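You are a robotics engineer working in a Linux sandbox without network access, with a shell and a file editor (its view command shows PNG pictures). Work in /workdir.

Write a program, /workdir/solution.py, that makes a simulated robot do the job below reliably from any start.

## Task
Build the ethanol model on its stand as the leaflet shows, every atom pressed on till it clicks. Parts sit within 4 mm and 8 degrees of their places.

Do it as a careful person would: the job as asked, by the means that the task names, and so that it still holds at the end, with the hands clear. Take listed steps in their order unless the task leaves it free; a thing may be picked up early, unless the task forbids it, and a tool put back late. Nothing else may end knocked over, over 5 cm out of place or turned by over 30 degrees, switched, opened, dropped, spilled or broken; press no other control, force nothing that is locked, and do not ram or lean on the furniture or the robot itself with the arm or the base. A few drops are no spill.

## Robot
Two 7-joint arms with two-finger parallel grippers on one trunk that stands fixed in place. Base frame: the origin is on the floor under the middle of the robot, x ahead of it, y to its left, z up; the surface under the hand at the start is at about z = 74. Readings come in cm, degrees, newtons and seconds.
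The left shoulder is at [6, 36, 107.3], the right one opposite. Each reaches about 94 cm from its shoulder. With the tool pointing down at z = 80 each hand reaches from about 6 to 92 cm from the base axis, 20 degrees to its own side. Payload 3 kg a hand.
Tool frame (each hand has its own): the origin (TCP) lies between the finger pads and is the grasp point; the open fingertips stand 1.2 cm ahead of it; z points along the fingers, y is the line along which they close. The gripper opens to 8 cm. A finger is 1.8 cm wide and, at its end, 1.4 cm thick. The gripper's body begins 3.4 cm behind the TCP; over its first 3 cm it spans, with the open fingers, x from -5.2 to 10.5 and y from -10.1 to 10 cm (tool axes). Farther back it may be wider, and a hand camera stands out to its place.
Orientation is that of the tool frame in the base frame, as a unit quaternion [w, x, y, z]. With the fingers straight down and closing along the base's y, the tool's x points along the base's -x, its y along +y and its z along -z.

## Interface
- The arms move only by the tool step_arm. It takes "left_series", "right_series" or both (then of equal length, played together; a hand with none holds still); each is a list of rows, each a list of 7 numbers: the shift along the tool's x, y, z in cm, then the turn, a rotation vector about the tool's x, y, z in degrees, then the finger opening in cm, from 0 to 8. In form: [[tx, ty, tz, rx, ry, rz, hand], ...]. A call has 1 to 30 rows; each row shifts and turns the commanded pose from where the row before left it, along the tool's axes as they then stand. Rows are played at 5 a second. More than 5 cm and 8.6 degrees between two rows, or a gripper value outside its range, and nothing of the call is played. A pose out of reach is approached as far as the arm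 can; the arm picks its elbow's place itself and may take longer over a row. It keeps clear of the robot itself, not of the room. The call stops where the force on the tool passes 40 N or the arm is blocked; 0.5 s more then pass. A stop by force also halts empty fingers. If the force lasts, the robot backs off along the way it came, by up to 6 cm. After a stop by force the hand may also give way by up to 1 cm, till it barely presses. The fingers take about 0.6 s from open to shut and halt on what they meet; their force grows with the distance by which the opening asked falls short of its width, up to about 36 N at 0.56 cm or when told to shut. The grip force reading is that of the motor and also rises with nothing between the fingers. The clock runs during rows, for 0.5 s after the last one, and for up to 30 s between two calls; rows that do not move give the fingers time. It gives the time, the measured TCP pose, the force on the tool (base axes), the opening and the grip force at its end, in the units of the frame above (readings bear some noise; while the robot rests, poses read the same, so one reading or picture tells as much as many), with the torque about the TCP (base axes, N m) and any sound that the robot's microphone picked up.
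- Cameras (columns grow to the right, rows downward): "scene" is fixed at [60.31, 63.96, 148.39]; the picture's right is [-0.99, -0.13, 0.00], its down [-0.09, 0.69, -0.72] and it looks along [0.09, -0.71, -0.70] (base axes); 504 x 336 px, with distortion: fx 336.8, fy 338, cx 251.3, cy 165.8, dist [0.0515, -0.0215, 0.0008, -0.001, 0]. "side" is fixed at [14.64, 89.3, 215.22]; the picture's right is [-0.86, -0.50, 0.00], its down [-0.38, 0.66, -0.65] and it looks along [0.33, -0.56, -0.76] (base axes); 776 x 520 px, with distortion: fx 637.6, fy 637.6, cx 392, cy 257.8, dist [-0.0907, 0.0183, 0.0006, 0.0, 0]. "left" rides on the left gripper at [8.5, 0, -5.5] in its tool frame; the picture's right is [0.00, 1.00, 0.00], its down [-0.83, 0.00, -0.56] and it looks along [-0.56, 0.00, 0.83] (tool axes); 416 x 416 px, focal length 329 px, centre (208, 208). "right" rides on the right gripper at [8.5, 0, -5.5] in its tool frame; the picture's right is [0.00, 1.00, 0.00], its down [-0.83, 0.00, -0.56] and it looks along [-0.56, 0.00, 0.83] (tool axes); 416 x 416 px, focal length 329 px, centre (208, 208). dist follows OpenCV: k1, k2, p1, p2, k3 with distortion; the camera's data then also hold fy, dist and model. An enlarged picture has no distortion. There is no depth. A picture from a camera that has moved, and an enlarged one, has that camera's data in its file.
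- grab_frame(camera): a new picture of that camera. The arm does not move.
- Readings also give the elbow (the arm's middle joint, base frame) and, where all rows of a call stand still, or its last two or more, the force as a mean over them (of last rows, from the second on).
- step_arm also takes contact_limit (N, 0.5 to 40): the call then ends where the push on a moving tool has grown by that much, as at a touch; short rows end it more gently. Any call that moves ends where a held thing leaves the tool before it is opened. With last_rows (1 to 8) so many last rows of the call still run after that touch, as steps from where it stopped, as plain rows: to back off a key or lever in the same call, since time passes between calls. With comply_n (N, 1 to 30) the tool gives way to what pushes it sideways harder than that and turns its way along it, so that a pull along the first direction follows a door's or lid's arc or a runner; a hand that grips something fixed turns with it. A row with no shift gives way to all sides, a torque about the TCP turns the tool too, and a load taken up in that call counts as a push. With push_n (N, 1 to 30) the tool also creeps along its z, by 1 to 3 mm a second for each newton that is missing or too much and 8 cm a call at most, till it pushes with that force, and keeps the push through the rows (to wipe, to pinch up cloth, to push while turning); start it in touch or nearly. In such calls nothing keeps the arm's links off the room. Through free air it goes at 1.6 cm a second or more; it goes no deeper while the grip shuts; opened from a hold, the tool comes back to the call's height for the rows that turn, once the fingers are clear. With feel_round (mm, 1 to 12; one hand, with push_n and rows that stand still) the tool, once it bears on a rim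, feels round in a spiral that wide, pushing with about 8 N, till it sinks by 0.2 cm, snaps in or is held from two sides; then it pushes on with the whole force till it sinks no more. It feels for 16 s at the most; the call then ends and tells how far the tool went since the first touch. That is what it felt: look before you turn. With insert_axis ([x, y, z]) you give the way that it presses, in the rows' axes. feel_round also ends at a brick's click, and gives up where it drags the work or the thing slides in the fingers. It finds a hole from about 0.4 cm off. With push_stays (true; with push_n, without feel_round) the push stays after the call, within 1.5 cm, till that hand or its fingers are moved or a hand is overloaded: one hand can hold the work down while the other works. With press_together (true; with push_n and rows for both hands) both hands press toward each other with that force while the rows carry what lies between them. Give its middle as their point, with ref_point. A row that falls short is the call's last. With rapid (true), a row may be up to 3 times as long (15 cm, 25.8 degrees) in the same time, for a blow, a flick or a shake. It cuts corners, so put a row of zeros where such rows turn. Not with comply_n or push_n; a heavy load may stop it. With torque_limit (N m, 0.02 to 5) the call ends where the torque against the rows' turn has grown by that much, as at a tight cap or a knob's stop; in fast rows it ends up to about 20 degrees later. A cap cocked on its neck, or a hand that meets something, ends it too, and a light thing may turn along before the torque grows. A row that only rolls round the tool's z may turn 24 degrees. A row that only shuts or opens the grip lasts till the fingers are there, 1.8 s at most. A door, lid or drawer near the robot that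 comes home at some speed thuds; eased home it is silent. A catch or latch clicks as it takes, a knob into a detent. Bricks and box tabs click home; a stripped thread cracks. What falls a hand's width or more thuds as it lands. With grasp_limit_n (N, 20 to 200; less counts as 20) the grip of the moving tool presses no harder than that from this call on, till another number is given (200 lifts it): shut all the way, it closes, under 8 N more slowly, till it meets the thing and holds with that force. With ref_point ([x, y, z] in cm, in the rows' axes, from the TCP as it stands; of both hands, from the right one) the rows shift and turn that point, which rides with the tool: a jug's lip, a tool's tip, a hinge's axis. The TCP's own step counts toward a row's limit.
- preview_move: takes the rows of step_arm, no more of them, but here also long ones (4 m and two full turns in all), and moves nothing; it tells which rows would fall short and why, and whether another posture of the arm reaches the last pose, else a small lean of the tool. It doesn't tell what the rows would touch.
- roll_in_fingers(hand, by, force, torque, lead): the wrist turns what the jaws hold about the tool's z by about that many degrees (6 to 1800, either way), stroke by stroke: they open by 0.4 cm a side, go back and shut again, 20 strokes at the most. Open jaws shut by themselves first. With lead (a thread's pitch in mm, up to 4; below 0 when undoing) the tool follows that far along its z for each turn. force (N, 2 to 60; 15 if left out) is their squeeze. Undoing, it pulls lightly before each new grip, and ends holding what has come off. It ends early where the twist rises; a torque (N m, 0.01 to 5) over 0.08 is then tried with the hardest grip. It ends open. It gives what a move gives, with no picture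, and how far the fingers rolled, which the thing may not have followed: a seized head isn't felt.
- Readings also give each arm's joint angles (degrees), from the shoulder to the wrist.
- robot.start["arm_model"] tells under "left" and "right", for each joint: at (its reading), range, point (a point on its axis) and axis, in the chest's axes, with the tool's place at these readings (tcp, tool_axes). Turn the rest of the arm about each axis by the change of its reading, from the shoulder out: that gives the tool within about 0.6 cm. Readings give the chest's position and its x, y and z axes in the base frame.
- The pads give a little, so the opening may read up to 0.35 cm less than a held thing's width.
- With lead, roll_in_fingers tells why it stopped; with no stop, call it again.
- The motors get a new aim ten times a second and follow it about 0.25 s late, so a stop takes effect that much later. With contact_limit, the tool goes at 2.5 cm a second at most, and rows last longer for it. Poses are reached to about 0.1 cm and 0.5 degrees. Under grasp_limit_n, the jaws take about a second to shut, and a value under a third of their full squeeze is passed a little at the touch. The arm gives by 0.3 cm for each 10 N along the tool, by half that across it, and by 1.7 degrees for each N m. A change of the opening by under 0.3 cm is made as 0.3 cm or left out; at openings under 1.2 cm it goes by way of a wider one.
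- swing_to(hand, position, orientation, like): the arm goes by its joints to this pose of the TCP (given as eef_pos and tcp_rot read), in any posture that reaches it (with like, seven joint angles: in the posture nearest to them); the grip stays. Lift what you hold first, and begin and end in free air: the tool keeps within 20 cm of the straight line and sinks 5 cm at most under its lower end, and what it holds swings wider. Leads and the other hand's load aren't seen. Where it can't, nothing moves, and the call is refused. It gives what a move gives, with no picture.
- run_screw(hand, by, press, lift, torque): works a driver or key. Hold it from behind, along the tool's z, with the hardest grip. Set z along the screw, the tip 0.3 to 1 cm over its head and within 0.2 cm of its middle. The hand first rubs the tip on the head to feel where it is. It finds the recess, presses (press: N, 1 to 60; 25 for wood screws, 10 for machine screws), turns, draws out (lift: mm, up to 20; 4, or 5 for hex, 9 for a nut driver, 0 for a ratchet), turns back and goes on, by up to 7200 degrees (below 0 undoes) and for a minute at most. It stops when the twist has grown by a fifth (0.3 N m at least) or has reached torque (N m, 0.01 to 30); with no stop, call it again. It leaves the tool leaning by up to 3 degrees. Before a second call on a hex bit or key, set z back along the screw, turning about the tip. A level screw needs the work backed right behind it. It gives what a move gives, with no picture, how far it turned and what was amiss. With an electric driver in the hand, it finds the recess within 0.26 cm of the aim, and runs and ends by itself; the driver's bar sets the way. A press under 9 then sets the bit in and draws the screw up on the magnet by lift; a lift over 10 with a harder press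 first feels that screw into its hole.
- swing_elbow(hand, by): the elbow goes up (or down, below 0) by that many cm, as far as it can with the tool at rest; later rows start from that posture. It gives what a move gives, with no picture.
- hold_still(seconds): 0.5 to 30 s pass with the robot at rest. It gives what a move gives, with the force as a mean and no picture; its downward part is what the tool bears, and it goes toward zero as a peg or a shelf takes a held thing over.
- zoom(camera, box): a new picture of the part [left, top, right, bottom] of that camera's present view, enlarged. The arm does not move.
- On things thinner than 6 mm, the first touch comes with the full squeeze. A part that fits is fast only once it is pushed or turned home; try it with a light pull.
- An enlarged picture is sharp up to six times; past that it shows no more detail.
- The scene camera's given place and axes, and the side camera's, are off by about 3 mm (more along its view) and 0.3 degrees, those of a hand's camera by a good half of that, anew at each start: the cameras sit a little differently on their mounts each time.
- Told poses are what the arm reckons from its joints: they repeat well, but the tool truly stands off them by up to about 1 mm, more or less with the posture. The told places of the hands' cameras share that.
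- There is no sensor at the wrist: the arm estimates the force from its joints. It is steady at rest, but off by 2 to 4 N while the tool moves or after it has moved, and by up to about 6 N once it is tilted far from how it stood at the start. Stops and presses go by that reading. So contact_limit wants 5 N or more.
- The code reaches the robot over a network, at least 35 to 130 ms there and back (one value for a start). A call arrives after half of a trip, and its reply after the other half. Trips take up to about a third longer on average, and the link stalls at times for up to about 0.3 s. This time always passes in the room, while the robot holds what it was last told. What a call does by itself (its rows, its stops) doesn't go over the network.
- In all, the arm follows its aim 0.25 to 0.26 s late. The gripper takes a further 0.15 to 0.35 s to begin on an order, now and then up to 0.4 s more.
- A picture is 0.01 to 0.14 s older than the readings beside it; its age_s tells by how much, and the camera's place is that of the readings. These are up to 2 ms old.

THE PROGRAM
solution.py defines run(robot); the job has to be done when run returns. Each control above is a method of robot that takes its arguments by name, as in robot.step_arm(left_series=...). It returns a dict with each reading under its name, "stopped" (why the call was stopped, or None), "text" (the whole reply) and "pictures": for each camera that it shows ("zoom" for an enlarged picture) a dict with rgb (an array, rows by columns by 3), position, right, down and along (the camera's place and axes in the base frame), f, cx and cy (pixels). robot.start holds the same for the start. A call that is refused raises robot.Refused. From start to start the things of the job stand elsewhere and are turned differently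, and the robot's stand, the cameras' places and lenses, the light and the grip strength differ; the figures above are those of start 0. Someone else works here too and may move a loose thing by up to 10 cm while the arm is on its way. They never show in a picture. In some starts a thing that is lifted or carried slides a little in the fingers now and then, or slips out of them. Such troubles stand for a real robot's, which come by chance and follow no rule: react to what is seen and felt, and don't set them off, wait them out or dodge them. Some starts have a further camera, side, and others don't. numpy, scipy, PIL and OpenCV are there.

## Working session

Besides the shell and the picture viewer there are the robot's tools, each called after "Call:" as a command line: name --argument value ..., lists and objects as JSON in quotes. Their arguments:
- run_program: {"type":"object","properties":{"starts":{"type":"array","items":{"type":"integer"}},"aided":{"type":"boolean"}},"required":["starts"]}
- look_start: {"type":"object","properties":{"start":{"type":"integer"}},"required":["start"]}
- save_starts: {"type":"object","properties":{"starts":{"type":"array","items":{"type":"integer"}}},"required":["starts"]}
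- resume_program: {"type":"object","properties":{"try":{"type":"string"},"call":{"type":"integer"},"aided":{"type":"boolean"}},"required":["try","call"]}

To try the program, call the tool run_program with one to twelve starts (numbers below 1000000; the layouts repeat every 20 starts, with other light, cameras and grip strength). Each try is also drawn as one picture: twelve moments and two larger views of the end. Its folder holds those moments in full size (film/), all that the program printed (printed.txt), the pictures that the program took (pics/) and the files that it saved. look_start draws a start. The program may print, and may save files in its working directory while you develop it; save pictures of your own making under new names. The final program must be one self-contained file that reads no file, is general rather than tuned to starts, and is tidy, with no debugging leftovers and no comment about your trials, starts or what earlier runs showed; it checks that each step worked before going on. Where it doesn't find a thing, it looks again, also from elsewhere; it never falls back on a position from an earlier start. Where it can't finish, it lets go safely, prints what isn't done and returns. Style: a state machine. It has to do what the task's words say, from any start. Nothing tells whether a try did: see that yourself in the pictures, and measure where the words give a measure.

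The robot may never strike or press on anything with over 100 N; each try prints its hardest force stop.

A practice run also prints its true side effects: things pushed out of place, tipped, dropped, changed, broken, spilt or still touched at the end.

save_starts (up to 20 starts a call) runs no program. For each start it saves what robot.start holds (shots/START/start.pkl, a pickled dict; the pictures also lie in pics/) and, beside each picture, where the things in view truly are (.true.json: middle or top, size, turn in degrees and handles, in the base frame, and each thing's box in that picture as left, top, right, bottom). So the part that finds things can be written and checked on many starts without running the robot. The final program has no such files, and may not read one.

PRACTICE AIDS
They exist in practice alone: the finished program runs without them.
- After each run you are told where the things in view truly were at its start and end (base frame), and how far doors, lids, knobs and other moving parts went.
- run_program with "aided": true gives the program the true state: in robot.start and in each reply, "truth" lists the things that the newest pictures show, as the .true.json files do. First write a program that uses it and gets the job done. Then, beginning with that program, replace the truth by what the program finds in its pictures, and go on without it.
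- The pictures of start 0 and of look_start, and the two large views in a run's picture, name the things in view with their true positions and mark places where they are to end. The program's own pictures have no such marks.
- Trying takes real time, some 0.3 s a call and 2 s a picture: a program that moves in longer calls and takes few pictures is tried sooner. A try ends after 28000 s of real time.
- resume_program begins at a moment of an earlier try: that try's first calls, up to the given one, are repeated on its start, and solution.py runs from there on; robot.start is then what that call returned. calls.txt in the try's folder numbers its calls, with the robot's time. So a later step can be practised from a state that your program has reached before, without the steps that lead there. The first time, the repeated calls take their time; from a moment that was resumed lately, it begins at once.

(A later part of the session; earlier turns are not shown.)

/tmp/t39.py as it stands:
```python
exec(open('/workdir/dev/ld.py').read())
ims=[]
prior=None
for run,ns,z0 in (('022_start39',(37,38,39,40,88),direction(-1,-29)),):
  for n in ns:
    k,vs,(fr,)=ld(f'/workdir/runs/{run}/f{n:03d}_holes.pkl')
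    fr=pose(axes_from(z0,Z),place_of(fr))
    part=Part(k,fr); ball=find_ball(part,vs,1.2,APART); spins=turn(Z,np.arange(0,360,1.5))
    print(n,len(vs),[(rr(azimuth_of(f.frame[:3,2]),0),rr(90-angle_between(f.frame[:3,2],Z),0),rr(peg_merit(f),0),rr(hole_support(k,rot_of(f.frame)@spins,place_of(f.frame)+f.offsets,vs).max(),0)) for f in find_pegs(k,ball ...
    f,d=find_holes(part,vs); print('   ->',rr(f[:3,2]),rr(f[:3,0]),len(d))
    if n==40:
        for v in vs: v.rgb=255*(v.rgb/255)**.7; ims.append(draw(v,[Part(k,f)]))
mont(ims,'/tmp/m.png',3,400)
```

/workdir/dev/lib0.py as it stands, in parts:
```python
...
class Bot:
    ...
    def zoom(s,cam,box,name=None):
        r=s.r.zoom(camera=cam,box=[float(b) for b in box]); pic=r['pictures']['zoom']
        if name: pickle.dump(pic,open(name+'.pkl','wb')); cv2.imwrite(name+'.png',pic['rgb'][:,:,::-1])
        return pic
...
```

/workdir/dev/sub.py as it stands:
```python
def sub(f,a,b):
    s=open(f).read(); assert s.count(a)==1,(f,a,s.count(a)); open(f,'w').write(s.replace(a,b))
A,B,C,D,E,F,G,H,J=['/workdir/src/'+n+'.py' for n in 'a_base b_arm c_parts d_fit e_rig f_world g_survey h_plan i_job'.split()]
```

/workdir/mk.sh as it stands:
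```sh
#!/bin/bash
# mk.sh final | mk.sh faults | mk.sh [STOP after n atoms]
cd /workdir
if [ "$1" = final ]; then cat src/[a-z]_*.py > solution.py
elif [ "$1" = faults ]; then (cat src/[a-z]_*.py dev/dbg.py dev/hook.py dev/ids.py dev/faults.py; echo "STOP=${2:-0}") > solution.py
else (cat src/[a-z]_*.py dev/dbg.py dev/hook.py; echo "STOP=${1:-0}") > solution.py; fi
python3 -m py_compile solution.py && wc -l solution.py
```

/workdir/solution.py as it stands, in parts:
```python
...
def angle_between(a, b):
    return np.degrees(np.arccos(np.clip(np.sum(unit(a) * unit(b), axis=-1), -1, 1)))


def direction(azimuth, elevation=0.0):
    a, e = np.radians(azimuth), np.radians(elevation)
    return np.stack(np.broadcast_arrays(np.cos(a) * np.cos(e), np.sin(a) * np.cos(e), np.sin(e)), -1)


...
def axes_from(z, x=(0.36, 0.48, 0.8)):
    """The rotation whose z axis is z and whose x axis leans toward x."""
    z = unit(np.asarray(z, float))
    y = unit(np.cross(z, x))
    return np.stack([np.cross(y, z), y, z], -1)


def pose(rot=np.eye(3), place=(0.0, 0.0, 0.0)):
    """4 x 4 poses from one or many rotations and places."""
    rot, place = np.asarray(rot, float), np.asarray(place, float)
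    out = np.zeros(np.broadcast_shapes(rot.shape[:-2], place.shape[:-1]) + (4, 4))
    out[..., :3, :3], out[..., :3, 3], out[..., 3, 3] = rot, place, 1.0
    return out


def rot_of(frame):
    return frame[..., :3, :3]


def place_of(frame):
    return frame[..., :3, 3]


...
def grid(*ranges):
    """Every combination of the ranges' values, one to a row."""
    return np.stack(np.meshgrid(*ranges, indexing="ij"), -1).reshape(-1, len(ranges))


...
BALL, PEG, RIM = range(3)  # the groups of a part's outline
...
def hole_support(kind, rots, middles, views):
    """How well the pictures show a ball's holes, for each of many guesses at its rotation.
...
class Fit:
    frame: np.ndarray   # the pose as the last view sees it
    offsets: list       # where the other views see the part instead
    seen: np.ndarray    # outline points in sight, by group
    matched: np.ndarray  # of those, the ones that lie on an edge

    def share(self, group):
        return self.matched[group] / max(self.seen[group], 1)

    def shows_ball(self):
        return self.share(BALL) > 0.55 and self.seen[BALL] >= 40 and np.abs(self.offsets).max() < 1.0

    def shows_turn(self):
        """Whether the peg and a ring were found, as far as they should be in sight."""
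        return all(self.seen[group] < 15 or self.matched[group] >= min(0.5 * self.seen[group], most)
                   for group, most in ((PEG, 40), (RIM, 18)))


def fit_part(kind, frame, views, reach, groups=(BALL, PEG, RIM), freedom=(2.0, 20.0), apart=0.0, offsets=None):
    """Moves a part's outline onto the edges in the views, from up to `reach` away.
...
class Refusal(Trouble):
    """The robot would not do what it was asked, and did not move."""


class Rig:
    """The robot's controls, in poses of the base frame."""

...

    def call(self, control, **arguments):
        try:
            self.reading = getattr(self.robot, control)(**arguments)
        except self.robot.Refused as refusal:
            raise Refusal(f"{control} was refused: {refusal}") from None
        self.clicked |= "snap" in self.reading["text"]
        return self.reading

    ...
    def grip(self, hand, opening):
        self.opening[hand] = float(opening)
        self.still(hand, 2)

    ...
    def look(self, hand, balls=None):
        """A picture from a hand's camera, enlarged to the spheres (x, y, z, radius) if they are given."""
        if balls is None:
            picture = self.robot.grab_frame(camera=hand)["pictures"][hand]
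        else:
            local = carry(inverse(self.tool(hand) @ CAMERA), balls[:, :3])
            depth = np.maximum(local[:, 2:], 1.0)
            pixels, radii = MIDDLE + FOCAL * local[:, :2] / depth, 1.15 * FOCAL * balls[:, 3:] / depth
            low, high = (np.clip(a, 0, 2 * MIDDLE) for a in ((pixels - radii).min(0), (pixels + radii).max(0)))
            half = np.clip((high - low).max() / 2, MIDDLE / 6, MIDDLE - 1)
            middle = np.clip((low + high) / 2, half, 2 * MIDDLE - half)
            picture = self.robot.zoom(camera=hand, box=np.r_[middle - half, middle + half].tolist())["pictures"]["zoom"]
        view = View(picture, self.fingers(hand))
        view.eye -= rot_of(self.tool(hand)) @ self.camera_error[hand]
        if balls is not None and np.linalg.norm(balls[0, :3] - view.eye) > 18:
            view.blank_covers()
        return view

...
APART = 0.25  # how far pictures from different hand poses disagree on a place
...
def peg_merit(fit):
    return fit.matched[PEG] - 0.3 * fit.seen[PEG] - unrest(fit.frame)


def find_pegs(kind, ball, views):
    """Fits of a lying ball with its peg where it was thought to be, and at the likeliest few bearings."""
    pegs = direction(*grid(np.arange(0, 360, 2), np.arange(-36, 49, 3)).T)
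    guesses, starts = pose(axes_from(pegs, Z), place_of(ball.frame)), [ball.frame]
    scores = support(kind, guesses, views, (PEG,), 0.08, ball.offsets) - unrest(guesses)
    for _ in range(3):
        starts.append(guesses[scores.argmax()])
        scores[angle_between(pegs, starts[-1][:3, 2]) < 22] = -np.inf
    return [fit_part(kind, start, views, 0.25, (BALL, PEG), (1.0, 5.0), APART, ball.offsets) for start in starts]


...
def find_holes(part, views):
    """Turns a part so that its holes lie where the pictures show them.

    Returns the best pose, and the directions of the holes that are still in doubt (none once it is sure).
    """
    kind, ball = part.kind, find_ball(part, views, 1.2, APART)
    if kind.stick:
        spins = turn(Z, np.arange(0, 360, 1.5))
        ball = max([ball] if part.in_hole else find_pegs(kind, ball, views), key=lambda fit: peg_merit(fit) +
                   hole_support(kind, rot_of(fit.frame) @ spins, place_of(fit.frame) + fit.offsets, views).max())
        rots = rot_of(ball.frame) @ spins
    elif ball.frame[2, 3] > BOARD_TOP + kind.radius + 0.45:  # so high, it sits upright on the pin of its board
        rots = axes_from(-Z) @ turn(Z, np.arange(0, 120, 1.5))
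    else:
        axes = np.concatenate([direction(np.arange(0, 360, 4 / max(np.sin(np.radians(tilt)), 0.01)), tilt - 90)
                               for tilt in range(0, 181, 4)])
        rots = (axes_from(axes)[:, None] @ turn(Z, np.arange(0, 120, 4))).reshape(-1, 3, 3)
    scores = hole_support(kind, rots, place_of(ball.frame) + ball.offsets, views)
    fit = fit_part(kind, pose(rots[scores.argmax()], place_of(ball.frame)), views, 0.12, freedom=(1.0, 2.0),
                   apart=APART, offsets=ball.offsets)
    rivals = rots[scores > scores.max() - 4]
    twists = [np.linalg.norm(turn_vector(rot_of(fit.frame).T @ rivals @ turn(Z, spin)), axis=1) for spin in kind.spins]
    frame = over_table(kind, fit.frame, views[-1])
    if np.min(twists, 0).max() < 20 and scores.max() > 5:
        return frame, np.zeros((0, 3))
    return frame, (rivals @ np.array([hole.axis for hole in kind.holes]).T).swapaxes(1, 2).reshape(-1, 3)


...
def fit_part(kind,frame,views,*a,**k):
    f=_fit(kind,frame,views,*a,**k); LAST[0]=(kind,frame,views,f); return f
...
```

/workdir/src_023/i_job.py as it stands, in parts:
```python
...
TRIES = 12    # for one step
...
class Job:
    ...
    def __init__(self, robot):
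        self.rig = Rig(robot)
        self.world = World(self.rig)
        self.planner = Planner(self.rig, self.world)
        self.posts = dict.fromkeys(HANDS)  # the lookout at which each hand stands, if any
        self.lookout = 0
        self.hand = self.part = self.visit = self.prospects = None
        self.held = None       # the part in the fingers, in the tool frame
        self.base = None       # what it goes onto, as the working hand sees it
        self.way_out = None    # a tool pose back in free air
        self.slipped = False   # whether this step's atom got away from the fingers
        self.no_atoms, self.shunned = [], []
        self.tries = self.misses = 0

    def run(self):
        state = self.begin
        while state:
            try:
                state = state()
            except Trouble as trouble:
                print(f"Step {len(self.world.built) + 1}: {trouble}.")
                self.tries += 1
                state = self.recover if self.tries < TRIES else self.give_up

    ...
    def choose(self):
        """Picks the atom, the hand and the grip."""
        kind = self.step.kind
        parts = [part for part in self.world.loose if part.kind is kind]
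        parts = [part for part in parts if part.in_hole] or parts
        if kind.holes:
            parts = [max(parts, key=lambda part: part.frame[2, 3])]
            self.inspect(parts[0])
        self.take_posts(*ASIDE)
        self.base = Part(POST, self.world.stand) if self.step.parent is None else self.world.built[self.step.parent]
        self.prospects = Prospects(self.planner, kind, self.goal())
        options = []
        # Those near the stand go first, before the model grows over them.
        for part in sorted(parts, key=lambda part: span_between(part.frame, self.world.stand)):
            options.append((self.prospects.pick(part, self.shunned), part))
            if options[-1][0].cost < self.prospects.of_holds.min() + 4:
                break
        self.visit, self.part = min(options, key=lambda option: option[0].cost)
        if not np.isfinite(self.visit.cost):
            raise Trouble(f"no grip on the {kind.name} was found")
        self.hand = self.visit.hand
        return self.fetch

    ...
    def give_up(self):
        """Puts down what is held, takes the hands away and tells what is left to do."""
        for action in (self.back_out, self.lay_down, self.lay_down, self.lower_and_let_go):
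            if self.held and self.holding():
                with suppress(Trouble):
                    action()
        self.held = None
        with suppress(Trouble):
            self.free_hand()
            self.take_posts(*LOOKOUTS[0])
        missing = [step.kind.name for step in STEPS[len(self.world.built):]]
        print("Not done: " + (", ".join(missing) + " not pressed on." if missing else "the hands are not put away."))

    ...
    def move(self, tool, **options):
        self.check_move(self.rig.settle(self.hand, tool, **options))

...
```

```bash
cd /workdir; cat > /tmp/e.py <<'EOF'
exec(open('dev/sub.py').read())
sub(G,'''def find_pegs(kind, ball, views):
    """Fits of a lying ball with its peg where it was thought to be, and at the likeliest few bearings."""
    pegs = direction(*grid(np.arange(0, 360, 2), np.arange(-36, 49, 3)).T)
    guesses, starts = pose(axes_from(pegs, Z), place_of(ball.frame)), [ball.frame]
''','''def find_pegs(kind, ball, views, expected=()):
    """Fits of a lying ball with its peg as in the expected poses, and at the likeliest few bearings."""
    pegs = direction(*grid(np.arange(0, 360, 2), np.arange(-36, 49, 3)).T)
    guesses, frames = pose(axes_from(pegs, Z), place_of(ball.frame)), list(expected)
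''')
sub(G,'''        starts.append(guesses[scores.argmax()])
        scores[angle_between(pegs, starts[-1][:3, 2]) < 22] = -np.inf
    return [fit_part(kind, start, views, 0.25, (BALL, PEG), (1.0, 5.0), APART, ball.offsets) for start in starts]
''','''        frames.append(guesses[scores.argmax()])
        scores[angle_between(pegs, frames[-1][:3, 2]) < 22] = -np.inf
    return [fit_part(kind, frame, views, 0.25, (BALL, PEG), (1.0, 5.0), APART, ball.offsets) for frame in frames]
''')
sub(G,'''        ball = max([ball] if part.in_hole else find_pegs(kind, ball, views), key=lambda fit: peg_merit(fit) +
                   hole_support(kind, rot_of(fit.frame) @ spins, place_of(fit.frame) + fit.offsets, views).max())
''','''        fits = [ball] if part.in_hole else find_pegs(kind, ball, views, [ball.frame])
        merits = [peg_merit(fit) + hole_support(kind, rot_of(fit.frame) @ spins, fit.places(), views).max()
                  for fit in fits]
        ball = fits[np.argmax(merits)]
''')
sub(G,"scores = hole_support(kind, rots, place_of(ball.frame) + ball.offsets, views)","scores = hole_support(kind, rots, ball.places(), views)")
sub(D,'''    def share(self, group):
        return self.matched''','''    def places(self):
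        """The part's middle as each view sees it."""
        return place_of(self.frame) + self.offsets

    def share(self, group):
        return self.matched''')
sub(D,'''    frame: np.ndarray   # the pose as the last view sees it
    offsets: list       # where the other views see the part instead
    seen: np.ndarray    # outline points in sight, by group
''','''    frame: np.ndarray    # the pose as the last view sees it
    offsets: list        # where the other views see the part instead
    seen: np.ndarray     # outline points in sight, by group
''')
sub(E,'''    def call(self, control, **arguments):
        try:
            self.reading = getattr(self.robot, control)(**arguments)
        except self.robot.Refused as refusal:
            raise Refusal(f"{control} was refused: {refusal}") from None
        self.clicked''','''    def ask(self, control, **arguments):
        try:
            return getattr(self.robot, control)(**arguments)
        except self.robot.Refused as refusal:
            raise Refusal(f"{control} was refused: {refusal}") from None

    def call(self, control, **arguments):
        """Runs a control that moves, keeps its readings and listens for the click."""
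        self.reading = self.ask(control, **arguments)
        self.clicked''')
sub(E,'self.robot.grab_frame(camera=hand)["pictures"][hand]','self.ask("grab_frame", camera=hand)["pictures"][hand]')
sub(E,'self.robot.zoom(camera=hand, box=np.r_[middle - half, middle + half].tolist())["pictures"]["zoom"]','self.ask("zoom", camera=hand, box=np.r_[middle - half, middle + half].tolist())["pictures"]["zoom"]')
sub(E,'''    """The robot would not do what it was asked, and did not move."""
''','''    """The robot would not do what it was asked, and did not move."""


SETBACKS = (Trouble, ValueError)  # the latter from a fit or a plan that has no solution
''')
I='src/i_job.py'
sub(I,"except Trouble as trouble:","except SETBACKS as trouble:")
s=open(I).read(); print(s.count("suppress(Trouble)")); open(I,'w').write(s.replace("suppress(Trouble)","suppress(*SETBACKS)"))
EOF
python3 /tmp/e.py; sed -i 's/find_pegs(k,ball,vs)/find_pegs(k,ball,vs,[ball.frame])/' /tmp/t39.py; OMP_NUM_THREADS=1 python3 /tmp/t39.py; ./mk.sh final; awk 'length>120' solution.py; grep -n -i -E "start [0-9]|trial|run [0-9]|debug|pickle|open\(|truth|TODO" solution.py; python3 -m pyflakes solution.py 2>&1 | head; grep -n "#" solution.py | grep -v -- "----" | cut -c1-150 | sed 's/^\([0-9]*\):.*# /\1: /'
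```

```text
2
37 2 [(-2.0, -29.0, 34.0, 36.0), (-165.0, -6.0, 7.0, 35.0), (175.0, 13.0, -9.0, -1.0), (4.0, -27.0, 10.0, 15.0)]
   -> [0.88, -0.02, -0.48] [-0.13, -0.97, -0.19] 12
38 3 [(-1.0, -28.0, 51.0, 44.0), (-170.0, 4.0, -7.0, -10.0), (168.0, -7.0, -4.0, -7.0), (173.0, 18.0, -16.0, -6.0)]
   -> [0.88, -0.02, -0.48] [-0.13, -0.97, -0.19] 0
39 4 [(-1.0, -28.0, 64.0, 59.0), (-170.0, -0.0, -9.0, -15.0), (167.0, -6.0, -12.0, -15.0), (176.0, 18.0, -20.0, -13.0)]
   -> [0.88, -0.02, -0.48] [-0.13, -0.97, -0.2] 0
40 5 [(-1.0, -28.0, 76.0, 74.0), (-170.0, -0.0, -13.0, -17.0), (175.0, -16.0, -12.0, 23.0), (94.0, 21.0, -27.0, -5.0)]
   -> [0.88, -0.02, -0.48] [-0.13, -0.97, -0.2] 0
88 6 [(-1.0, -28.0, 84.0, 88.0), (-170.0, -1.0, -10.0, -17.0), (174.0, -16.0, -21.0, 33.0), (96.0, 21.0, -25.0, -1.0)]
   -> [0.88, -0.02, -0.48] [-0.13, -0.97, -0.2] 0
1720 solution.py
            picture = self.ask("zoom", camera=hand, box=np.r_[middle - half, middle + half].tolist())["pictures"]["zoom"]
python3.13: No module named pyflakes
120: folded further, the camera would near the forearm
126: the left arm mirrors the right one
127: spheres: link, middle, radius
202: between any two bonds of an atom
212: radius of the edge that shows
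213: +1 a pale ring, -1 a dark opening
221: from the middle to the rims of the holes
223: the peg is a stick of this radius up to the shoulder,
225: then a thinner pin up to the tip
227: turns about z that leave it the same
228: straight edges, as pairs of ends
229: +1 where the left of these edges is the paler side
252: with no holes to keep in place, the peg may be let sink
274: The stand's origin is on top of its foot, with the label toward -x.
276: from there up to the middle of the first carbon
296: it hangs in a hole without having clicked
329: palm
330: box on its back
331: camera and stalk
332: wrist
346: a hand camera in the tool frame
348: the groups of a part's outline
538: the pose as the last view sees it
539: where the other views see the part instead
540: outline points in sight, by group
541: of those, the ones that lie on an edge
567: blur and shading make a ball look a little larger or smaller than it is
668: the latter from a fit or a plan that has no solution
679: the commanded poses, from which rows count
681: of the told place, in the tool frame
776: The stand is screwed to the table, so the furniture is given as boxes in the stand's frame.
779: table top and the robot's mount
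780: right wall
781: far wall
782: bench
783: things on the bench
784: balance and shelf
862: of the maps onto which pictures are laid
863: how far pictures from different hand poses disagree on a place
864: the middle of the area in which the stand is looked for
997: the grey peg may hardly show against the table
1014: so high, it sits upright on the pin of its board
1033: a held ball's middle lies this far ahead of the TCP
1034: straight moves to and from lying parts are this long,
1035: the one to a hole this long,
1036: and the one away from a part that was let go this long
1037: the open fingers leave this much room round a ball
1038: of laying a part down to grip it anew
1284: the step whose atom this one is pressed onto; None for the post
1285: from the parent to this atom, in the stand's frame
1286: the side on which its first hole ends up
1297: Where the left camera stands (x from the stand, y and z in the base frame), and the spot beside the stand
1298: that it looks at. The right camera mirrors it.
1301: there a hand is out of the other one's way
1302: a held part waits this far short of its seat while it is measured
1303: for one step
1304: One camera is least sure along its line of sight, so a peg that misses its hole is tried again shifted that way.
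1306: for each joint, in one swing
1316: the lookout at which each hand stands, if any
1319: the part in the fingers, in the tool frame
1320: what it goes onto, as the working hand sees it
1321: a tool pose back in free air
1322: whether this step's atom got away from the fingers
1400: Those near the stand go first, before the model grows over them.
```

```bash
cd /workdir; cat > /tmp/e.py <<'EOF'
exec(open('dev/sub.py').read())
I='src/i_job.py'
sub(E,'''            picture = self.ask("zoom", camera=hand, box=np.r_[middle - half, middle + half].tolist())["pictures"]["zoom"]
''','''            box = np.r_[middle - half, middle + half].tolist()
            picture = self.ask("zoom", camera=hand, box=box)["pictures"]["zoom"]
''')
sub(I,'''        """Picks the atom, the hand and the grip."""
''','''        """Picks the atom, the hand and the grip."""
        if len(self.grips) >= TRIES:
            return self.give_up
''')
sub(I,'''        self.no_atoms, self.shunned = [], []
''','''        self.grips = []        # the tool poses already tried on it
        self.no_atoms = []     # places whose colour turned out to be something else
''')
s=open(I).read(); open(I,'w').write(s.replace("self.shunned","self.grips"))
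EOF
python3 /tmp/e.py; grep -rn "shunned" dev/*.py | head; ./mk.sh final; awk 'length>120' solution.py; rm -rf src_024; cp -r src src_024; timeout 500 python3 dev/fake.py 3 2>&1 | tail -12
```

```text
1724 solution.py
3 pl:L1.5p20s0 hy:R1.9p90s0 hy:R1.8p90s0 hy:R2.3p90s-10 pe:L4.6p40s20 ox:L11.5p80s-40>lay11.3 ox:R5.5p50s30 hy:R2.0p80s0 hy:R2.3p80s-10 hy:R2.6p90s0 118 96s
```

Call:
run_program --starts '[50,51,52,53,54,55,56,58,60,61,62,63]'

```text
start 50: the program ran to its end; ended at 606 s after 348 calls; force stops 0; side effects: none; picture: runs/024_start50/film.png
truly, at the start (base frame, cm): plain carbon atom middle [53.5, -31.7, 78.0], turned -95.0 degrees; pegged carbon atom middle [43.8, -19.4, 75.6], turned -95.0 degrees; oxygen atom middle [61.8, -36.6, 77.0], turned -94.0 degrees; hydrogen atom middle [39.9, 20.4, 76.4], turned -128.0 degrees; hydrogen atom middle [36.0, 15.5, 76.4], turned -128.0 degrees; hydrogen atom middle [32.2, 10.6, 76.4], turned -128.0 degrees; hydrogen atom middle [47.1, 14.7, 76.4], turned -128.0 degrees; hydrogen atom middle [43.3, 9.8, 76.4], turned -128.0 degrees; hydrogen atom middle [39.5, 4.9, 76.4], turned -128.0 degrees; large atom board middle [58.6, -36.3, 75.5], turned -95.0 degrees; hydrogen atom board middle [39.7, 12.6, 75.2], turned -128.0 degrees; lab balance side door middle [78.5, 44.8, 109.2], slid to 0.0 (shut 0.0, open 10.8); leaflet middle [83.1, -13.4, 87.3], turned -96.0 degrees
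truly, at the end (base frame, cm): plain carbon atom middle [49.0, -7.9, 86.0], turned 149.0 degrees; pegged carbon atom middle [49.0, -7.9, 91.0], turned -90.0 degrees; oxygen atom middle [49.0, -12.4, 94.5], turned -89.0 degrees; hydrogen atom middle [49.0, -14.0, 98.8], turned -150.0 degrees; hydrogen atom middle [45.8, -6.1, 94.1], turned -120.0 degrees; hydrogen atom middle [52.2, -6.1, 94.1], turned 117.0 degrees; hydrogen atom middle [45.8, -9.7, 84.8], turned -82.0 degrees; hydrogen atom middle [49.0, -4.3, 84.8], turned 176.0 degrees; hydrogen atom middle [52.1, -9.8, 84.8], turned 62.0 degrees; safety spectacles middle [35.3, 55.9, 92.4], turned -100.0 degrees
truly, parts that move: lab balance side door slides from 0 (shut) to 108 (open) mm: 0 at the start, 0 to 0 on the way, 0 at the end; lab balance tare button slides from 0 (shut) to 2 (open) mm: -0 at the start, -0 to -0 on the way, -0 at the end
The ethanol model is built.

start 51: the program ran to its end; ended at 759 s after 438 calls; force stops 0; side effects: none; picture: runs/024_start51/film.png
truly, at the start (base frame, cm): plain carbon atom middle [51.5, -31.8, 78.0], turned -113.0 degrees; pegged carbon atom middle [45.5, -14.4, 75.6], turned -109.0 degrees; oxygen atom middle [57.8, -39.1, 77.0], turned -113.0 degrees; hydrogen atom middle [55.0, 26.2, 76.4], turned -89.0 degrees; hydrogen atom middle [55.1, 20.0, 76.4], turned -89.0 degrees; hydrogen atom middle [55.2, 13.8, 76.4], turned -89.0 degrees; hydrogen atom middle [64.2, 26.4, 76.4], turned -89.0 degrees; hydrogen atom middle [64.3, 20.2, 76.4], turned -89.0 degrees; hydrogen atom middle [64.4, 14.0, 76.4], turned -89.0 degrees; lab balance side door middle [83.5, 44.8, 109.2], slid to 0.0 (shut 0.0, open 10.8); lab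 balance tare button middle [71.7, 49.0, 96.1], slid to -0.0 (shut 0.0, open 0.2); hydrogen atom board middle [59.8, 20.1, 75.2], turned -89.0 degrees; 20 g calibration weight middle [58.0, 50.0, 91.6], turned -90.0 degrees; large atom board middle [54.9, -37.8, 75.5], turned -113.0 degrees; weight tray middle [58.0, 52.0, 90.7], turned -90.0 degrees; leaflet middle [88.7, 1.5, 87.3], turned -94.0 degrees
truly, at the end (base frame, cm): plain carbon atom middle [54.0, -7.9, 86.0], turned 150.0 degrees; pegged carbon atom middle [54.0, -7.9, 91.0], turned -90.0 degrees; oxygen atom middle [54.0, -12.4, 94.5], turned -90.0 degrees; hydrogen atom middle [50.8, -6.1, 94.1], turned -119.0 degrees; hydrogen atom middle [50.8, -9.7, 84.8], turned -57.0 degrees; hydrogen atom middle [57.1, -9.8, 84.8], turned 60.0 degrees; hydrogen atom middle [54.0, -14.0, 98.8], turned -140.0 degrees; hydrogen atom middle [57.2, -6.1, 94.1], turned 117.0 degrees; hydrogen atom middle [54.0, -4.3, 84.8], turned 179.0 degrees; safety spectacles middle [40.3, 55.9, 92.4], turned -100.0 degrees
truly, parts that move: lab balance side door slides from 0 (shut) to 108 (open) mm: 0 at the start, 0 to 0 on the way, 0 at the end; lab balance tare button slides from 0 (shut) to 2 (open) mm: -0 at the start, -0 to -0 on the way, -0 at the end
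The ethanol model is built.

start 52: the program ran to its end; ended at 678 s after 375 calls; force stops 0; side effects: none; picture: runs/024_start52/film.png
truly, at the start (base frame, cm): plain carbon atom middle [52.9, -25.4, 78.0], turned -100.0 degrees; pegged carbon atom middle [37.3, -20.5, 75.6], turned -10.0 degrees; oxygen atom middle [60.7, -31.1, 77.0], turned -100.0 degrees; hydrogen atom middle [47.2, 30.2, 76.4], turned -96.0 degrees; hydrogen atom middle [46.6, 24.0, 76.4], turned -96.0 degrees; hydrogen atom middle [46.0, 17.8, 76.4], turned -96.0 degrees; hydrogen atom middle [56.4, 29.2, 76.4], turned -96.0 degrees; hydrogen atom middle [55.7, 23.0, 76.4], turned -96.0 degrees; hydrogen atom middle [55.1, 16.9, 76.4], turned -96.0 degrees; lab balance tare button middle [66.7, 49.0, 96.1], slid to -0.0 (shut 0.0, open 0.2); 20 g calibration weight middle [53.0, 50.0, 91.6], turned -90.0 degrees; lab balance side door middle [78.5, 44.8, 109.2], slid to 0.0 (shut 0.0, open 10.8); weight tray middle [53.0, 52.0, 90.7], turned -90.0 degrees; 50 g calibration weight middle [53.0, 53.2, 92.0], turned -90.0 degrees; large atom board middle [57.6, -30.5, 75.5], turned -100.0 degrees; 100 g calibration weight middle [53.0, 57.2, 92.3], turned -90.0 degrees
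truly, at the end (base frame, cm): plain carbon atom middle [49.0, -7.9, 86.0], turned 149.0 degrees; pegged carbon atom middle [49.0, -7.9, 91.0], turned -90.0 degrees; oxygen atom middle [49.0, -12.4, 94.5], turned -89.0 degrees; hydrogen atom middle [49.0, -14.0, 98.8], turned -159.0 degrees; hydrogen atom middle [52.2, -6.1, 94.1], turned 116.0 degrees; hydrogen atom middle [49.0, -4.3, 84.8], turned 177.0 degrees; hydrogen atom middle [45.8, -6.1, 94.1], turned -112.0 degrees; hydrogen atom middle [45.8, -9.7, 84.8], turned -57.0 degrees; hydrogen atom middle [52.1, -9.8, 84.8], turned 63.0 degrees; safety spectacles middle [35.3, 55.9, 92.4], turned -100.0 degrees
truly, parts that move: lab balance tare button slides from 0 (shut) to 2 (open) mm: -0 at the start, -0 to -0 on the way, -0 at the end; lab balance side door slides from 0 (shut) to 108 (open) mm: 0 at the start, 0 to 0 on the way, 0 at the end
Step 9: there is no room for the planned grip on the hydrogen.
The ethanol model is built.

start 53: the program ran to its end; ended at 664 s after 384 calls; force stops 0; side effects: none; picture: runs/024_start53/film.png
truly, at the start (base frame, cm): plain carbon atom middle [40.1, -41.9, 78.0], turned -60.0 degrees; pegged carbon atom middle [32.2, -25.3, 75.6], turned -14.0 degrees; oxygen atom middle [49.8, -41.1, 77.0], turned -60.0 degrees; hydrogen atom middle [44.1, 17.2, 76.4], turned -108.0 degrees; hydrogen atom middle [42.1, 11.3, 76.4], turned -108.0 degrees; hydrogen atom middle [40.2, 5.4, 76.4], turned -108.0 degrees; hydrogen atom middle [52.8, 14.3, 76.4], turned -108.0 degrees; hydrogen atom middle [50.9, 8.5, 76.4], turned -108.0 degrees; hydrogen atom middle [48.9, 2.6, 76.4], turned -108.0 degrees; large atom board middle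 [47.0, -42.7, 75.5], turned -60.0 degrees; leaflet middle [77.0, -26.8, 87.3], turned -93.0 degrees; hydrogen atom board middle [46.6, 9.9, 75.2], turned -108.0 degrees; 20 g calibration weight middle [48.0, 40.0, 91.6], turned -90.0 degrees; lab balance tare button middle [61.7, 39.0, 96.1], slid to -0.0 (shut 0.0, open 0.2); weight tray middle [48.0, 42.0, 90.7], turned -90.0 degrees; 50 g calibration weight middle [48.0, 43.2, 92.0], turned -90.0 degrees
truly, at the end (base frame, cm): plain carbon atom middle [44.0, -17.9, 86.0], turned -90.0 degrees; pegged carbon atom middle [44.0, -17.9, 91.0], turned -90.0 degrees; oxygen atom middle [44.0, -22.4, 94.5], turned -91.0 degrees; hydrogen atom middle [44.0, -24.0, 98.8], turned -150.0 degrees; hydrogen atom middle [47.2, -16.1, 94.1], turned 90.0 degrees; hydrogen atom middle [44.0, -14.3, 84.8], turned 168.0 degrees; hydrogen atom middle [40.8, -16.1, 94.1], turned -117.0 degrees; hydrogen atom middle [40.8, -19.7, 84.8], turned -60.0 degrees; hydrogen atom middle [47.1, -19.8, 84.8], turned 70.0 degrees; safety spectacles middle [30.3, 45.9, 92.4], turned -100.0 degrees; 20 g calibration weight middle [48.0, 40.0, 91.6], turned -90.0 degrees; 50 g calibration weight middle [48.0, 43.2, 92.0], turned -90.0 degrees; weight tray middle [48.0, 42.0, 90.7], turned -90.0 degrees; 100 g calibration weight middle [48.0, 47.2, 92.3], turned -90.0 degrees
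truly, parts that move: lab balance tare button slides from 0 (shut) to 2 (open) mm: -0 at the start, -0 to -0 on the way, -0 at the end; lab balance side door slides from 0 (shut) to 108 (open) mm: 0 at the start, 0 to 0 on the way, 0 at the end
Step 5: the pegged carbon is no longer where it was.
The ethanol model is built.

start 54: the program ran to its end; ended at 638 s after 372 calls; force stops 0; side effects: none; picture: runs/024_start54/film.png
truly, at the start (base frame, cm): plain carbon atom middle [33.3, -24.8, 78.0], turned -116.0 degrees; pegged carbon atom middle [22.8, -39.6, 75.6], turned -116.0 degrees; oxygen atom middle [39.3, -32.3, 77.0], turned -116.0 degrees; hydrogen atom middle [49.2, 19.0, 76.4], turned -124.0 degrees; hydrogen atom middle [45.8, 13.9, 76.4], turned -124.0 degrees; hydrogen atom middle [42.3, 8.7, 76.4], turned -124.0 degrees; hydrogen atom middle [56.9, 13.9, 76.4], turned -124.0 degrees; hydrogen atom middle [53.4, 8.7, 76.4], turned -124.0 degrees; hydrogen atom middle [50.0, 3.6, 76.4], turned -124.0 degrees; lab balance side door middle [73.5, 34.9, 109.2], slid to 0.0 (shut 0.0, open 10.8); lab balance tare button middle [61.6, 39.0, 96.1], slid to -0.0 (shut 0.0, open 0.2); 20 g calibration weight middle [48.0, 40.0, 91.6], turned -90.0 degrees; weight tray middle [48.0, 42.0, 90.7], turned -90.0 degrees; 50 g calibration weight middle [48.0, 43.2, 92.0], turned -90.0 degrees; balance pan middle [73.7, 45.0, 99.3], turned -90.0 degrees; lab balance middle [71.0, 45.0, 105.5], turned -90.0 degrees
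truly, at the end (base frame, cm): plain carbon atom middle [44.0, -17.9, 86.0], turned 150.0 degrees; pegged carbon atom middle [44.0, -17.9, 91.0], turned -90.0 degrees; oxygen atom middle [44.0, -22.4, 94.5], turned -90.0 degrees; hydrogen atom middle [44.0, -24.0, 98.8], turned -151.0 degrees; hydrogen atom middle [47.2, -16.1, 94.1], turned 89.0 degrees; hydrogen atom middle [44.0, -14.2, 84.8], turned 169.0 degrees; hydrogen atom middle [40.8, -16.1, 94.1], turned -117.0 degrees; hydrogen atom middle [40.8, -19.7, 84.8], turned -60.0 degrees; hydrogen atom middle [47.2, -19.7, 84.8], turned 67.0 degrees; safety spectacles middle [30.2, 45.9, 92.4], turned -100.0 degrees; 20 g calibration weight middle [48.0, 40.0, 91.6], turned -90.0 degrees; 50 g calibration weight middle [48.0, 43.2, 92.0], turned -90.0 degrees; weight tray middle [48.0, 42.0, 90.7], turned -90.0 degrees; 100 g calibration weight middle [48.0, 47.2, 92.3], turned -90.0 degrees
truly, parts that move: lab balance side door slides from 0 (shut) to 108 (open) mm: 0 at the start, 0 to 0 on the way, 0 at the end; lab balance tare button slides from 0 (shut) to 2 (open) mm: -0 at the start, -0 to -0 on the way, -0 at the end
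Step 5: no loose pegged carbon is in sight.
The ethanol model is built.

start 55: the program ran to its end; ended at 603 s after 357 calls; force stops 0; side effects: none; picture: runs/024_start55/film.png
truly, at the start (base frame, cm): plain carbon atom middle [36.6, -31.0, 78.0], turned -104.0 degrees; pegged carbon atom middle [36.4, -15.4, 75.6], turned -34.0 degrees; oxygen atom middle [44.0, -37.2, 77.0], turned -104.0 degrees; hydrogen atom middle [45.5, 21.3, 76.4], turned -62.0 degrees; hydrogen atom middle [48.4, 15.8, 76.4], turned -62.0 degrees; hydrogen atom middle [51.3, 10.3, 76.4], turned -62.0 degrees; hydrogen atom middle [53.6, 25.6, 76.4], turned -62.0 degrees; hydrogen atom middle [56.5, 20.1, 76.4], turned -62.0 degrees; hydrogen atom middle [59.4, 14.6, 76.4], turned -62.0 degrees; hydrogen atom board middle [52.5, 18.0, 75.2], turned -62.0 degrees; lab balance side door middle [73.5, 44.9, 109.2], slid to 0.0 (shut 0.0, open 10.8); leaflet middle [75.0, -20.7, 87.3], turned -80.0 degrees; lab balance tare button middle [61.6, 49.0, 96.1], slid to -0.0 (shut 0.0, open 0.2); 20 g calibration weight middle [48.0, 50.0, 91.6], turned -90.0 degrees; large atom board middle [40.9, -36.4, 75.5], turned -104.0 degrees; weight tray middle [48.0, 52.0, 90.7], turned -90.0 degrees
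truly, at the end (base frame, cm): plain carbon atom middle [44.0, -7.9, 86.0], turned 149.0 degrees; pegged carbon atom middle [44.0, -7.9, 91.0], turned -90.0 degrees; oxygen atom middle [44.0, -12.4, 94.5], turned -90.0 degrees; hydrogen atom middle [47.2, -6.1, 94.1], turned 109.0 degrees; hydrogen atom middle [44.1, -4.2, 84.8], turned 176.0 degrees; hydrogen atom middle [47.1, -9.8, 84.8], turned 62.0 degrees; hydrogen atom middle [44.0, -14.0, 98.8], turned -140.0 degrees; hydrogen atom middle [40.8, -6.1, 94.1], turned -117.0 degrees; hydrogen atom middle [40.8, -9.7, 84.8], turned -55.0 degrees; safety spectacles middle [30.2, 55.9, 92.4], turned -100.0 degrees; 20 g calibration weight middle [48.0, 50.0, 91.6], turned -90.0 degrees
truly, parts that move: lab balance side door slides from 0 (shut) to 108 (open) mm: 0 at the start, 0 to 0 on the way, 0 at the end; lab balance tare button slides from 0 (shut) to 2 (open) mm: -0 at the start, -0 to -0 on the way, -0 at the end
The ethanol model is built.

start 56: the program ran to its end; ended at 696 s after 405 calls; force stops 0; side effects: none; picture: runs/024_start56/film.png
truly, at the start (base frame, cm): plain carbon atom middle [32.4, -22.7, 78.0], turned -96.0 degrees; pegged carbon atom middle [56.5, -26.0, 75.6], turned -157.0 degrees; oxygen atom middle [40.6, -27.8, 77.0], turned -96.0 degrees; hydrogen atom middle [33.0, 14.5, 76.4], turned -53.0 degrees; hydrogen atom middle [36.7, 9.5, 76.4], turned -53.0 degrees; hydrogen atom middle [40.4, 4.6, 76.4], turned -53.0 degrees; hydrogen atom middle [40.3, 20.0, 76.4], turned -53.0 degrees; hydrogen atom middle [44.1, 15.0, 76.4], turned -53.0 degrees; hydrogen atom middle [47.8, 10.1, 76.4], turned -53.0 degrees; large atom board middle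 [37.4, -27.4, 75.5], turned -96.0 degrees; leaflet middle [74.6, -19.8, 87.3], turned -82.0 degrees; lab balance side door middle [78.5, 39.8, 109.2], slid to 0.0 (shut 0.0, open 10.8); lab balance tare button middle [66.7, 44.0, 96.1], slid to -0.0 (shut 0.0, open 0.2); hydrogen atom board middle [40.4, 12.3, 75.2], turned -53.0 degrees
truly, at the end (base frame, cm): plain carbon atom middle [49.0, -12.9, 86.0], turned -91.0 degrees; pegged carbon atom middle [49.0, -12.9, 91.0], turned -91.0 degrees; oxygen atom middle [48.9, -17.4, 94.5], turned -90.0 degrees; hydrogen atom middle [45.9, -11.0, 94.1], turned -117.0 degrees; hydrogen atom middle [45.8, -14.7, 84.8], turned -83.0 degrees; hydrogen atom middle [52.1, -14.8, 84.8], turned 59.0 degrees; hydrogen atom middle [48.9, -19.0, 98.8], turned -158.0 degrees; hydrogen atom middle [52.2, -11.1, 94.1], turned 113.0 degrees; hydrogen atom middle [49.0, -9.3, 84.8], turned 176.0 degrees; safety spectacles middle [35.3, 50.9, 92.4], turned -100.0 degrees
truly, parts that move: lab balance side door slides from 0 (shut) to 108 (open) mm: 0 at the start, 0 to 0 on the way, 0 at the end; lab balance tare button slides from 0 (shut) to 2 (open) mm: -0 at the start, -0 to -0 on the way, -0 at the end
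The ethanol model is built.

start 58: the program ran to its end; ended at 659 s after 399 calls; force stops 0; side effects: none; picture: runs/024_start58/film.png
truly, at the start (base frame, cm): plain carbon atom middle [56.2, -39.8, 78.0], turned -75.0 degrees; pegged carbon atom middle [58.7, -25.0, 75.6], turned 12.0 degrees; oxygen atom middle [65.7, -41.6, 77.0], turned -75.0 degrees; hydrogen atom middle [57.7, 17.1, 76.4], turned -69.0 degrees; hydrogen atom middle [59.9, 11.3, 76.4], turned -69.0 degrees; hydrogen atom middle [62.1, 5.5, 76.4], turned -69.0 degrees; hydrogen atom middle [66.4, 20.3, 76.4], turned -69.0 degrees; hydrogen atom middle [68.5, 14.5, 76.4], turned -69.0 degrees; hydrogen atom middle [70.7, 8.7, 76.4], turned -69.0 degrees; hydrogen atom board middle [64.3, 12.9, 75.2], turned -69.0 degrees; lab balance side door middle [98.5, 39.8, 109.2], slid to 0.0 (shut 0.0, open 10.8); weight tray middle [73.0, 47.0, 90.7], turned -90.0 degrees; large atom board middle [62.6, -42.4, 75.5], turned -75.0 degrees
truly, at the end (base frame, cm): plain carbon atom middle [69.0, -12.9, 86.0], turned -90.0 degrees; pegged carbon atom middle [69.0, -12.9, 91.0], turned -89.0 degrees; oxygen atom middle [69.1, -17.4, 94.5], turned -88.0 degrees; hydrogen atom middle [65.8, -11.2, 94.1], turned -119.0 degrees; hydrogen atom middle [65.8, -14.7, 84.8], turned -64.0 degrees; hydrogen atom middle [72.2, -14.7, 84.8], turned 49.0 degrees; hydrogen atom middle [69.1, -19.0, 98.8], turned -170.0 degrees; hydrogen atom middle [72.1, -11.0, 94.1], turned 111.0 degrees; hydrogen atom middle [69.0, -9.3, 84.8], turned -177.0 degrees; safety spectacles middle [55.3, 50.9, 92.4], turned -100.0 degrees
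truly, parts that move: lab balance side door slides from 0 (shut) to 108 (open) mm: 0 at the start, 0 to 0 on the way, 0 at the end
The ethanol model is built.

start 60: the program ran to its end; ended at 667 s after 377 calls; force stops 0; side effects: none; picture: runs/024_start60/film.png
truly, at the start (base frame, cm): plain carbon atom middle [74.6, -28.4, 78.0], turned -125.0 degrees; pegged carbon atom middle [83.0, -14.0, 75.6], turned -19.0 degrees; oxygen atom middle [79.2, -36.8, 77.0], turned -125.0 degrees; hydrogen atom middle [72.4, 30.1, 76.4], turned -115.0 degrees; hydrogen atom middle [69.8, 24.5, 76.4], turned -115.0 degrees; hydrogen atom middle [67.1, 18.9, 76.4], turned -115.0 degrees; hydrogen atom middle [80.7, 26.2, 76.4], turned -115.0 degrees; hydrogen atom middle [78.1, 20.6, 76.4], turned -115.0 degrees; hydrogen atom middle [75.5, 15.0, 76.4], turned -115.0 degrees; hydrogen atom board middle [74.0, 22.5, 75.2], turned -115.0 degrees; 20 g calibration weight middle [78.0, 50.0, 91.6], turned -90.0 degrees; weight tray middle [78.0, 52.0, 90.7], turned -90.0 degrees; 50 g calibration weight middle [78.0, 53.2, 92.0], turned -90.0 degrees; safety spectacles middle [60.3, 55.9, 92.4], turned -100.0 degrees; lab balance tare button middle [91.7, 49.0, 96.1], slid to -0.0 (shut 0.0, open 0.2); 100 g calibration weight middle [78.0, 57.2, 92.3], turned -90.0 degrees
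truly, at the end (base frame, cm): plain carbon atom middle [74.0, -7.9, 86.0], turned -89.0 degrees; pegged carbon atom middle [74.0, -7.9, 91.0], turned -90.0 degrees; oxygen atom middle [74.0, -12.4, 94.5], turned -89.0 degrees; hydrogen atom middle [74.0, -14.0, 98.8], turned 135.0 degrees; hydrogen atom middle [77.2, -6.1, 94.1], turned 109.0 degrees; hydrogen atom middle [77.2, -9.7, 84.8], turned 39.0 degrees; hydrogen atom middle [70.8, -6.1, 94.1], turned -116.0 degrees; hydrogen atom middle [70.9, -9.8, 84.8], turned -63.0 degrees; hydrogen atom middle [74.0, -4.3, 84.8], turned -176.0 degrees; safety spectacles middle [60.3, 55.9, 92.4], turned -100.0 degrees
truly, parts that move: lab balance tare button slides from 0 (shut) to 2 (open) mm: -0 at the start, -0 to -0 on the way, -0 at the end; lab balance side door slides from 0 (shut) to 108 (open) mm: 0 at the start, 0 to 0 on the way, 0 at the end
The ethanol model is built.

start 61: the program ran to its end; ended at 615 s after 362 calls; force stops 0; side effects: none; picture: runs/024_start61/film.png
truly, at the start (base frame, cm): plain carbon atom middle [41.3, -45.4, 78.0], turned -68.0 degrees; pegged carbon atom middle [35.0, -59.2, 75.6], turned 51.0 degrees; oxygen atom middle [50.9, -46.0, 77.0], turned -68.0 degrees; hydrogen atom middle [52.3, 20.6, 76.4], turned -116.0 degrees; hydrogen atom middle [49.6, 15.0, 76.4], turned -116.0 degrees; hydrogen atom middle [46.9, 9.5, 76.4], turned -116.0 degrees; hydrogen atom middle [60.6, 16.6, 76.4], turned -116.0 degrees; hydrogen atom middle [57.9, 11.0, 76.4], turned -116.0 degrees; hydrogen atom middle [55.2, 5.4, 76.4], turned -116.0 degrees; hydrogen atom board middle [53.8, 13.0, 75.2], turned -116.0 degrees; large atom board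 middle [48.0, -47.2, 75.5], turned -68.0 degrees; 20 g calibration weight middle [53.0, 40.0, 91.6], turned -90.0 degrees; leaflet middle [77.2, -25.9, 87.3], turned -85.0 degrees; weight tray middle [53.0, 42.0, 90.7], turned -90.0 degrees; 50 g calibration weight middle [53.0, 43.2, 92.0], turned -90.0 degrees
truly, at the end (base frame, cm): plain carbon atom middle [49.0, -17.9, 86.0], turned -90.0 degrees; pegged carbon atom middle [49.0, -17.9, 91.0], turned -90.0 degrees; oxygen atom middle [49.0, -22.4, 94.5], turned -90.0 degrees; hydrogen atom middle [49.0, -24.0, 98.8], turned -170.0 degrees; hydrogen atom middle [52.2, -16.1, 94.1], turned 104.0 degrees; hydrogen atom middle [49.0, -14.2, 84.8], turned 173.0 degrees; hydrogen atom middle [45.8, -16.1, 94.1], turned -121.0 degrees; hydrogen atom middle [45.8, -19.7, 84.8], turned -60.0 degrees; hydrogen atom middle [52.2, -19.7, 84.8], turned 63.0 degrees; safety spectacles middle [35.2, 45.9, 92.4], turned -100.0 degrees; 20 g calibration weight middle [53.0, 40.0, 91.6], turned -90.0 degrees; 50 g calibration weight middle [53.0, 43.2, 92.0], turned -90.0 degrees; weight tray middle [53.0, 42.0, 90.7], turned -90.0 degrees
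truly, parts that move: lab balance tare button slides from 0 (shut) to 2 (open) mm: -0 at the start, -0 to -0 on the way, -0 at the end; lab balance side door slides from 0 (shut) to 108 (open) mm: 0 at the start, 0 to 0 on the way, 0 at the end
The ethanol model is built.

start 62: the program ran to its end; ended at 659 s after 396 calls; force stops 0; side effects: none; picture: runs/024_start62/film.png
truly, at the start (base frame, cm): plain carbon atom middle [35.9, -29.5, 78.0], turned -86.0 degrees; pegged carbon atom middle [60.9, -22.4, 75.6], turned 93.0 degrees; oxygen atom middle [44.9, -33.0, 77.0], turned -85.0 degrees; hydrogen atom middle [42.3, 26.1, 76.4], turned -80.0 degrees; hydrogen atom middle [43.3, 19.9, 76.4], turned -80.0 degrees; hydrogen atom middle [44.4, 13.8, 76.4], turned -80.0 degrees; hydrogen atom middle [51.3, 27.6, 76.4], turned -80.0 degrees; hydrogen atom middle [52.4, 21.5, 76.4], turned -80.0 degrees; hydrogen atom middle [53.5, 15.4, 76.4], turned -80.0 degrees; lab balance tare button middle [71.7, 49.0, 96.1], slid to -0.0 (shut 0.0, open 0.2); 20 g calibration weight middle [58.0, 50.0, 91.6], turned -90.0 degrees; weight tray middle [58.0, 52.0, 90.7], turned -90.0 degrees; 50 g calibration weight middle [58.0, 53.2, 92.0], turned -90.0 degrees; hydrogen atom board middle [47.9, 20.8, 75.2], turned -80.0 degrees; 100 g calibration weight middle [58.0, 57.2, 92.3], turned -90.0 degrees; leaflet middle [82.7, 4.6, 87.3], turned -75.0 degrees
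truly, at the end (base frame, cm): plain carbon atom middle [54.0, -7.9, 86.0], turned -90.0 degrees; pegged carbon atom middle [54.0, -7.9, 91.0], turned -90.0 degrees; oxygen atom middle [54.0, -12.4, 94.5], turned -90.0 degrees; hydrogen atom middle [54.0, -14.0, 98.8], turned -158.0 degrees; hydrogen atom middle [57.2, -6.1, 94.1], turned 117.0 degrees; hydrogen atom middle [54.0, -4.3, 84.8], turned -180.0 degrees; hydrogen atom middle [50.8, -6.1, 94.1], turned -119.0 degrees; hydrogen atom middle [50.8, -9.7, 84.8], turned -58.0 degrees; hydrogen atom middle [57.2, -9.7, 84.8], turned 60.0 degrees
truly, parts that move: lab balance tare button slides from 0 (shut) to 2 (open) mm: -0 at the start, -0 to -0 on the way, -0 at the end
The ethanol model is built.

start 63: the program ran to its end; ended at 640 s after 354 calls; force stops 0; side effects: none; picture: runs/024_start63/film.png
truly, at the start (base frame, cm): plain carbon atom middle [37.7, -35.6, 78.0], turned -53.0 degrees; pegged carbon atom middle [43.1, -14.2, 76.0], turned -25.0 degrees; oxygen atom middle [47.1, -33.7, 77.0], turned -53.0 degrees; hydrogen atom middle [42.5, 26.8, 76.4], turned -117.0 degrees; hydrogen atom middle [39.6, 21.3, 76.4], turned -117.0 degrees; hydrogen atom middle [36.8, 15.8, 76.4], turned -117.0 degrees; hydrogen atom middle [50.7, 22.6, 76.4], turned -117.0 degrees; hydrogen atom middle [47.8, 17.1, 76.4], turned -117.0 degrees; hydrogen atom middle [45.0, 11.6, 76.4], turned -117.0 degrees; 20 g calibration weight middle [48.0, 50.0, 91.6], turned -90.0 degrees; weight tray middle [48.0, 52.0, 90.7], turned -90.0 degrees; 50 g calibration weight middle [48.0, 53.2, 92.0], turned -90.0 degrees; lab balance middle [71.0, 55.0, 105.5], turned -90.0 degrees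; large atom board middle [44.6, -35.7, 75.5], turned -53.0 degrees; hydrogen atom board middle [43.8, 19.2, 75.2], turned -117.0 degrees; 100 g calibration weight middle [48.0, 57.2, 92.3], turned -90.0 degrees
truly, at the end (base frame, cm): plain carbon atom middle [44.0, -7.9, 86.0], turned 150.0 degrees; pegged carbon atom middle [44.0, -7.9, 91.0], turned -90.0 degrees; oxygen atom middle [44.0, -12.4, 94.5], turned -90.0 degrees; hydrogen atom middle [44.0, -14.0, 98.8], turned -149.0 degrees; hydrogen atom middle [47.2, -6.1, 94.1], turned 109.0 degrees; hydrogen atom middle [44.0, -4.3, 84.8], turned 177.0 degrees; hydrogen atom middle [40.8, -6.1, 94.1], turned -116.0 degrees; hydrogen atom middle [40.8, -9.7, 84.8], turned -89.0 degrees; hydrogen atom middle [47.2, -9.7, 84.8], turned 64.0 degrees; safety spectacles middle [30.3, 55.9, 92.4], turned -100.0 degrees; 20 g calibration weight middle [48.0, 50.0, 91.6], turned -90.0 degrees
The ethanol model is built.
```

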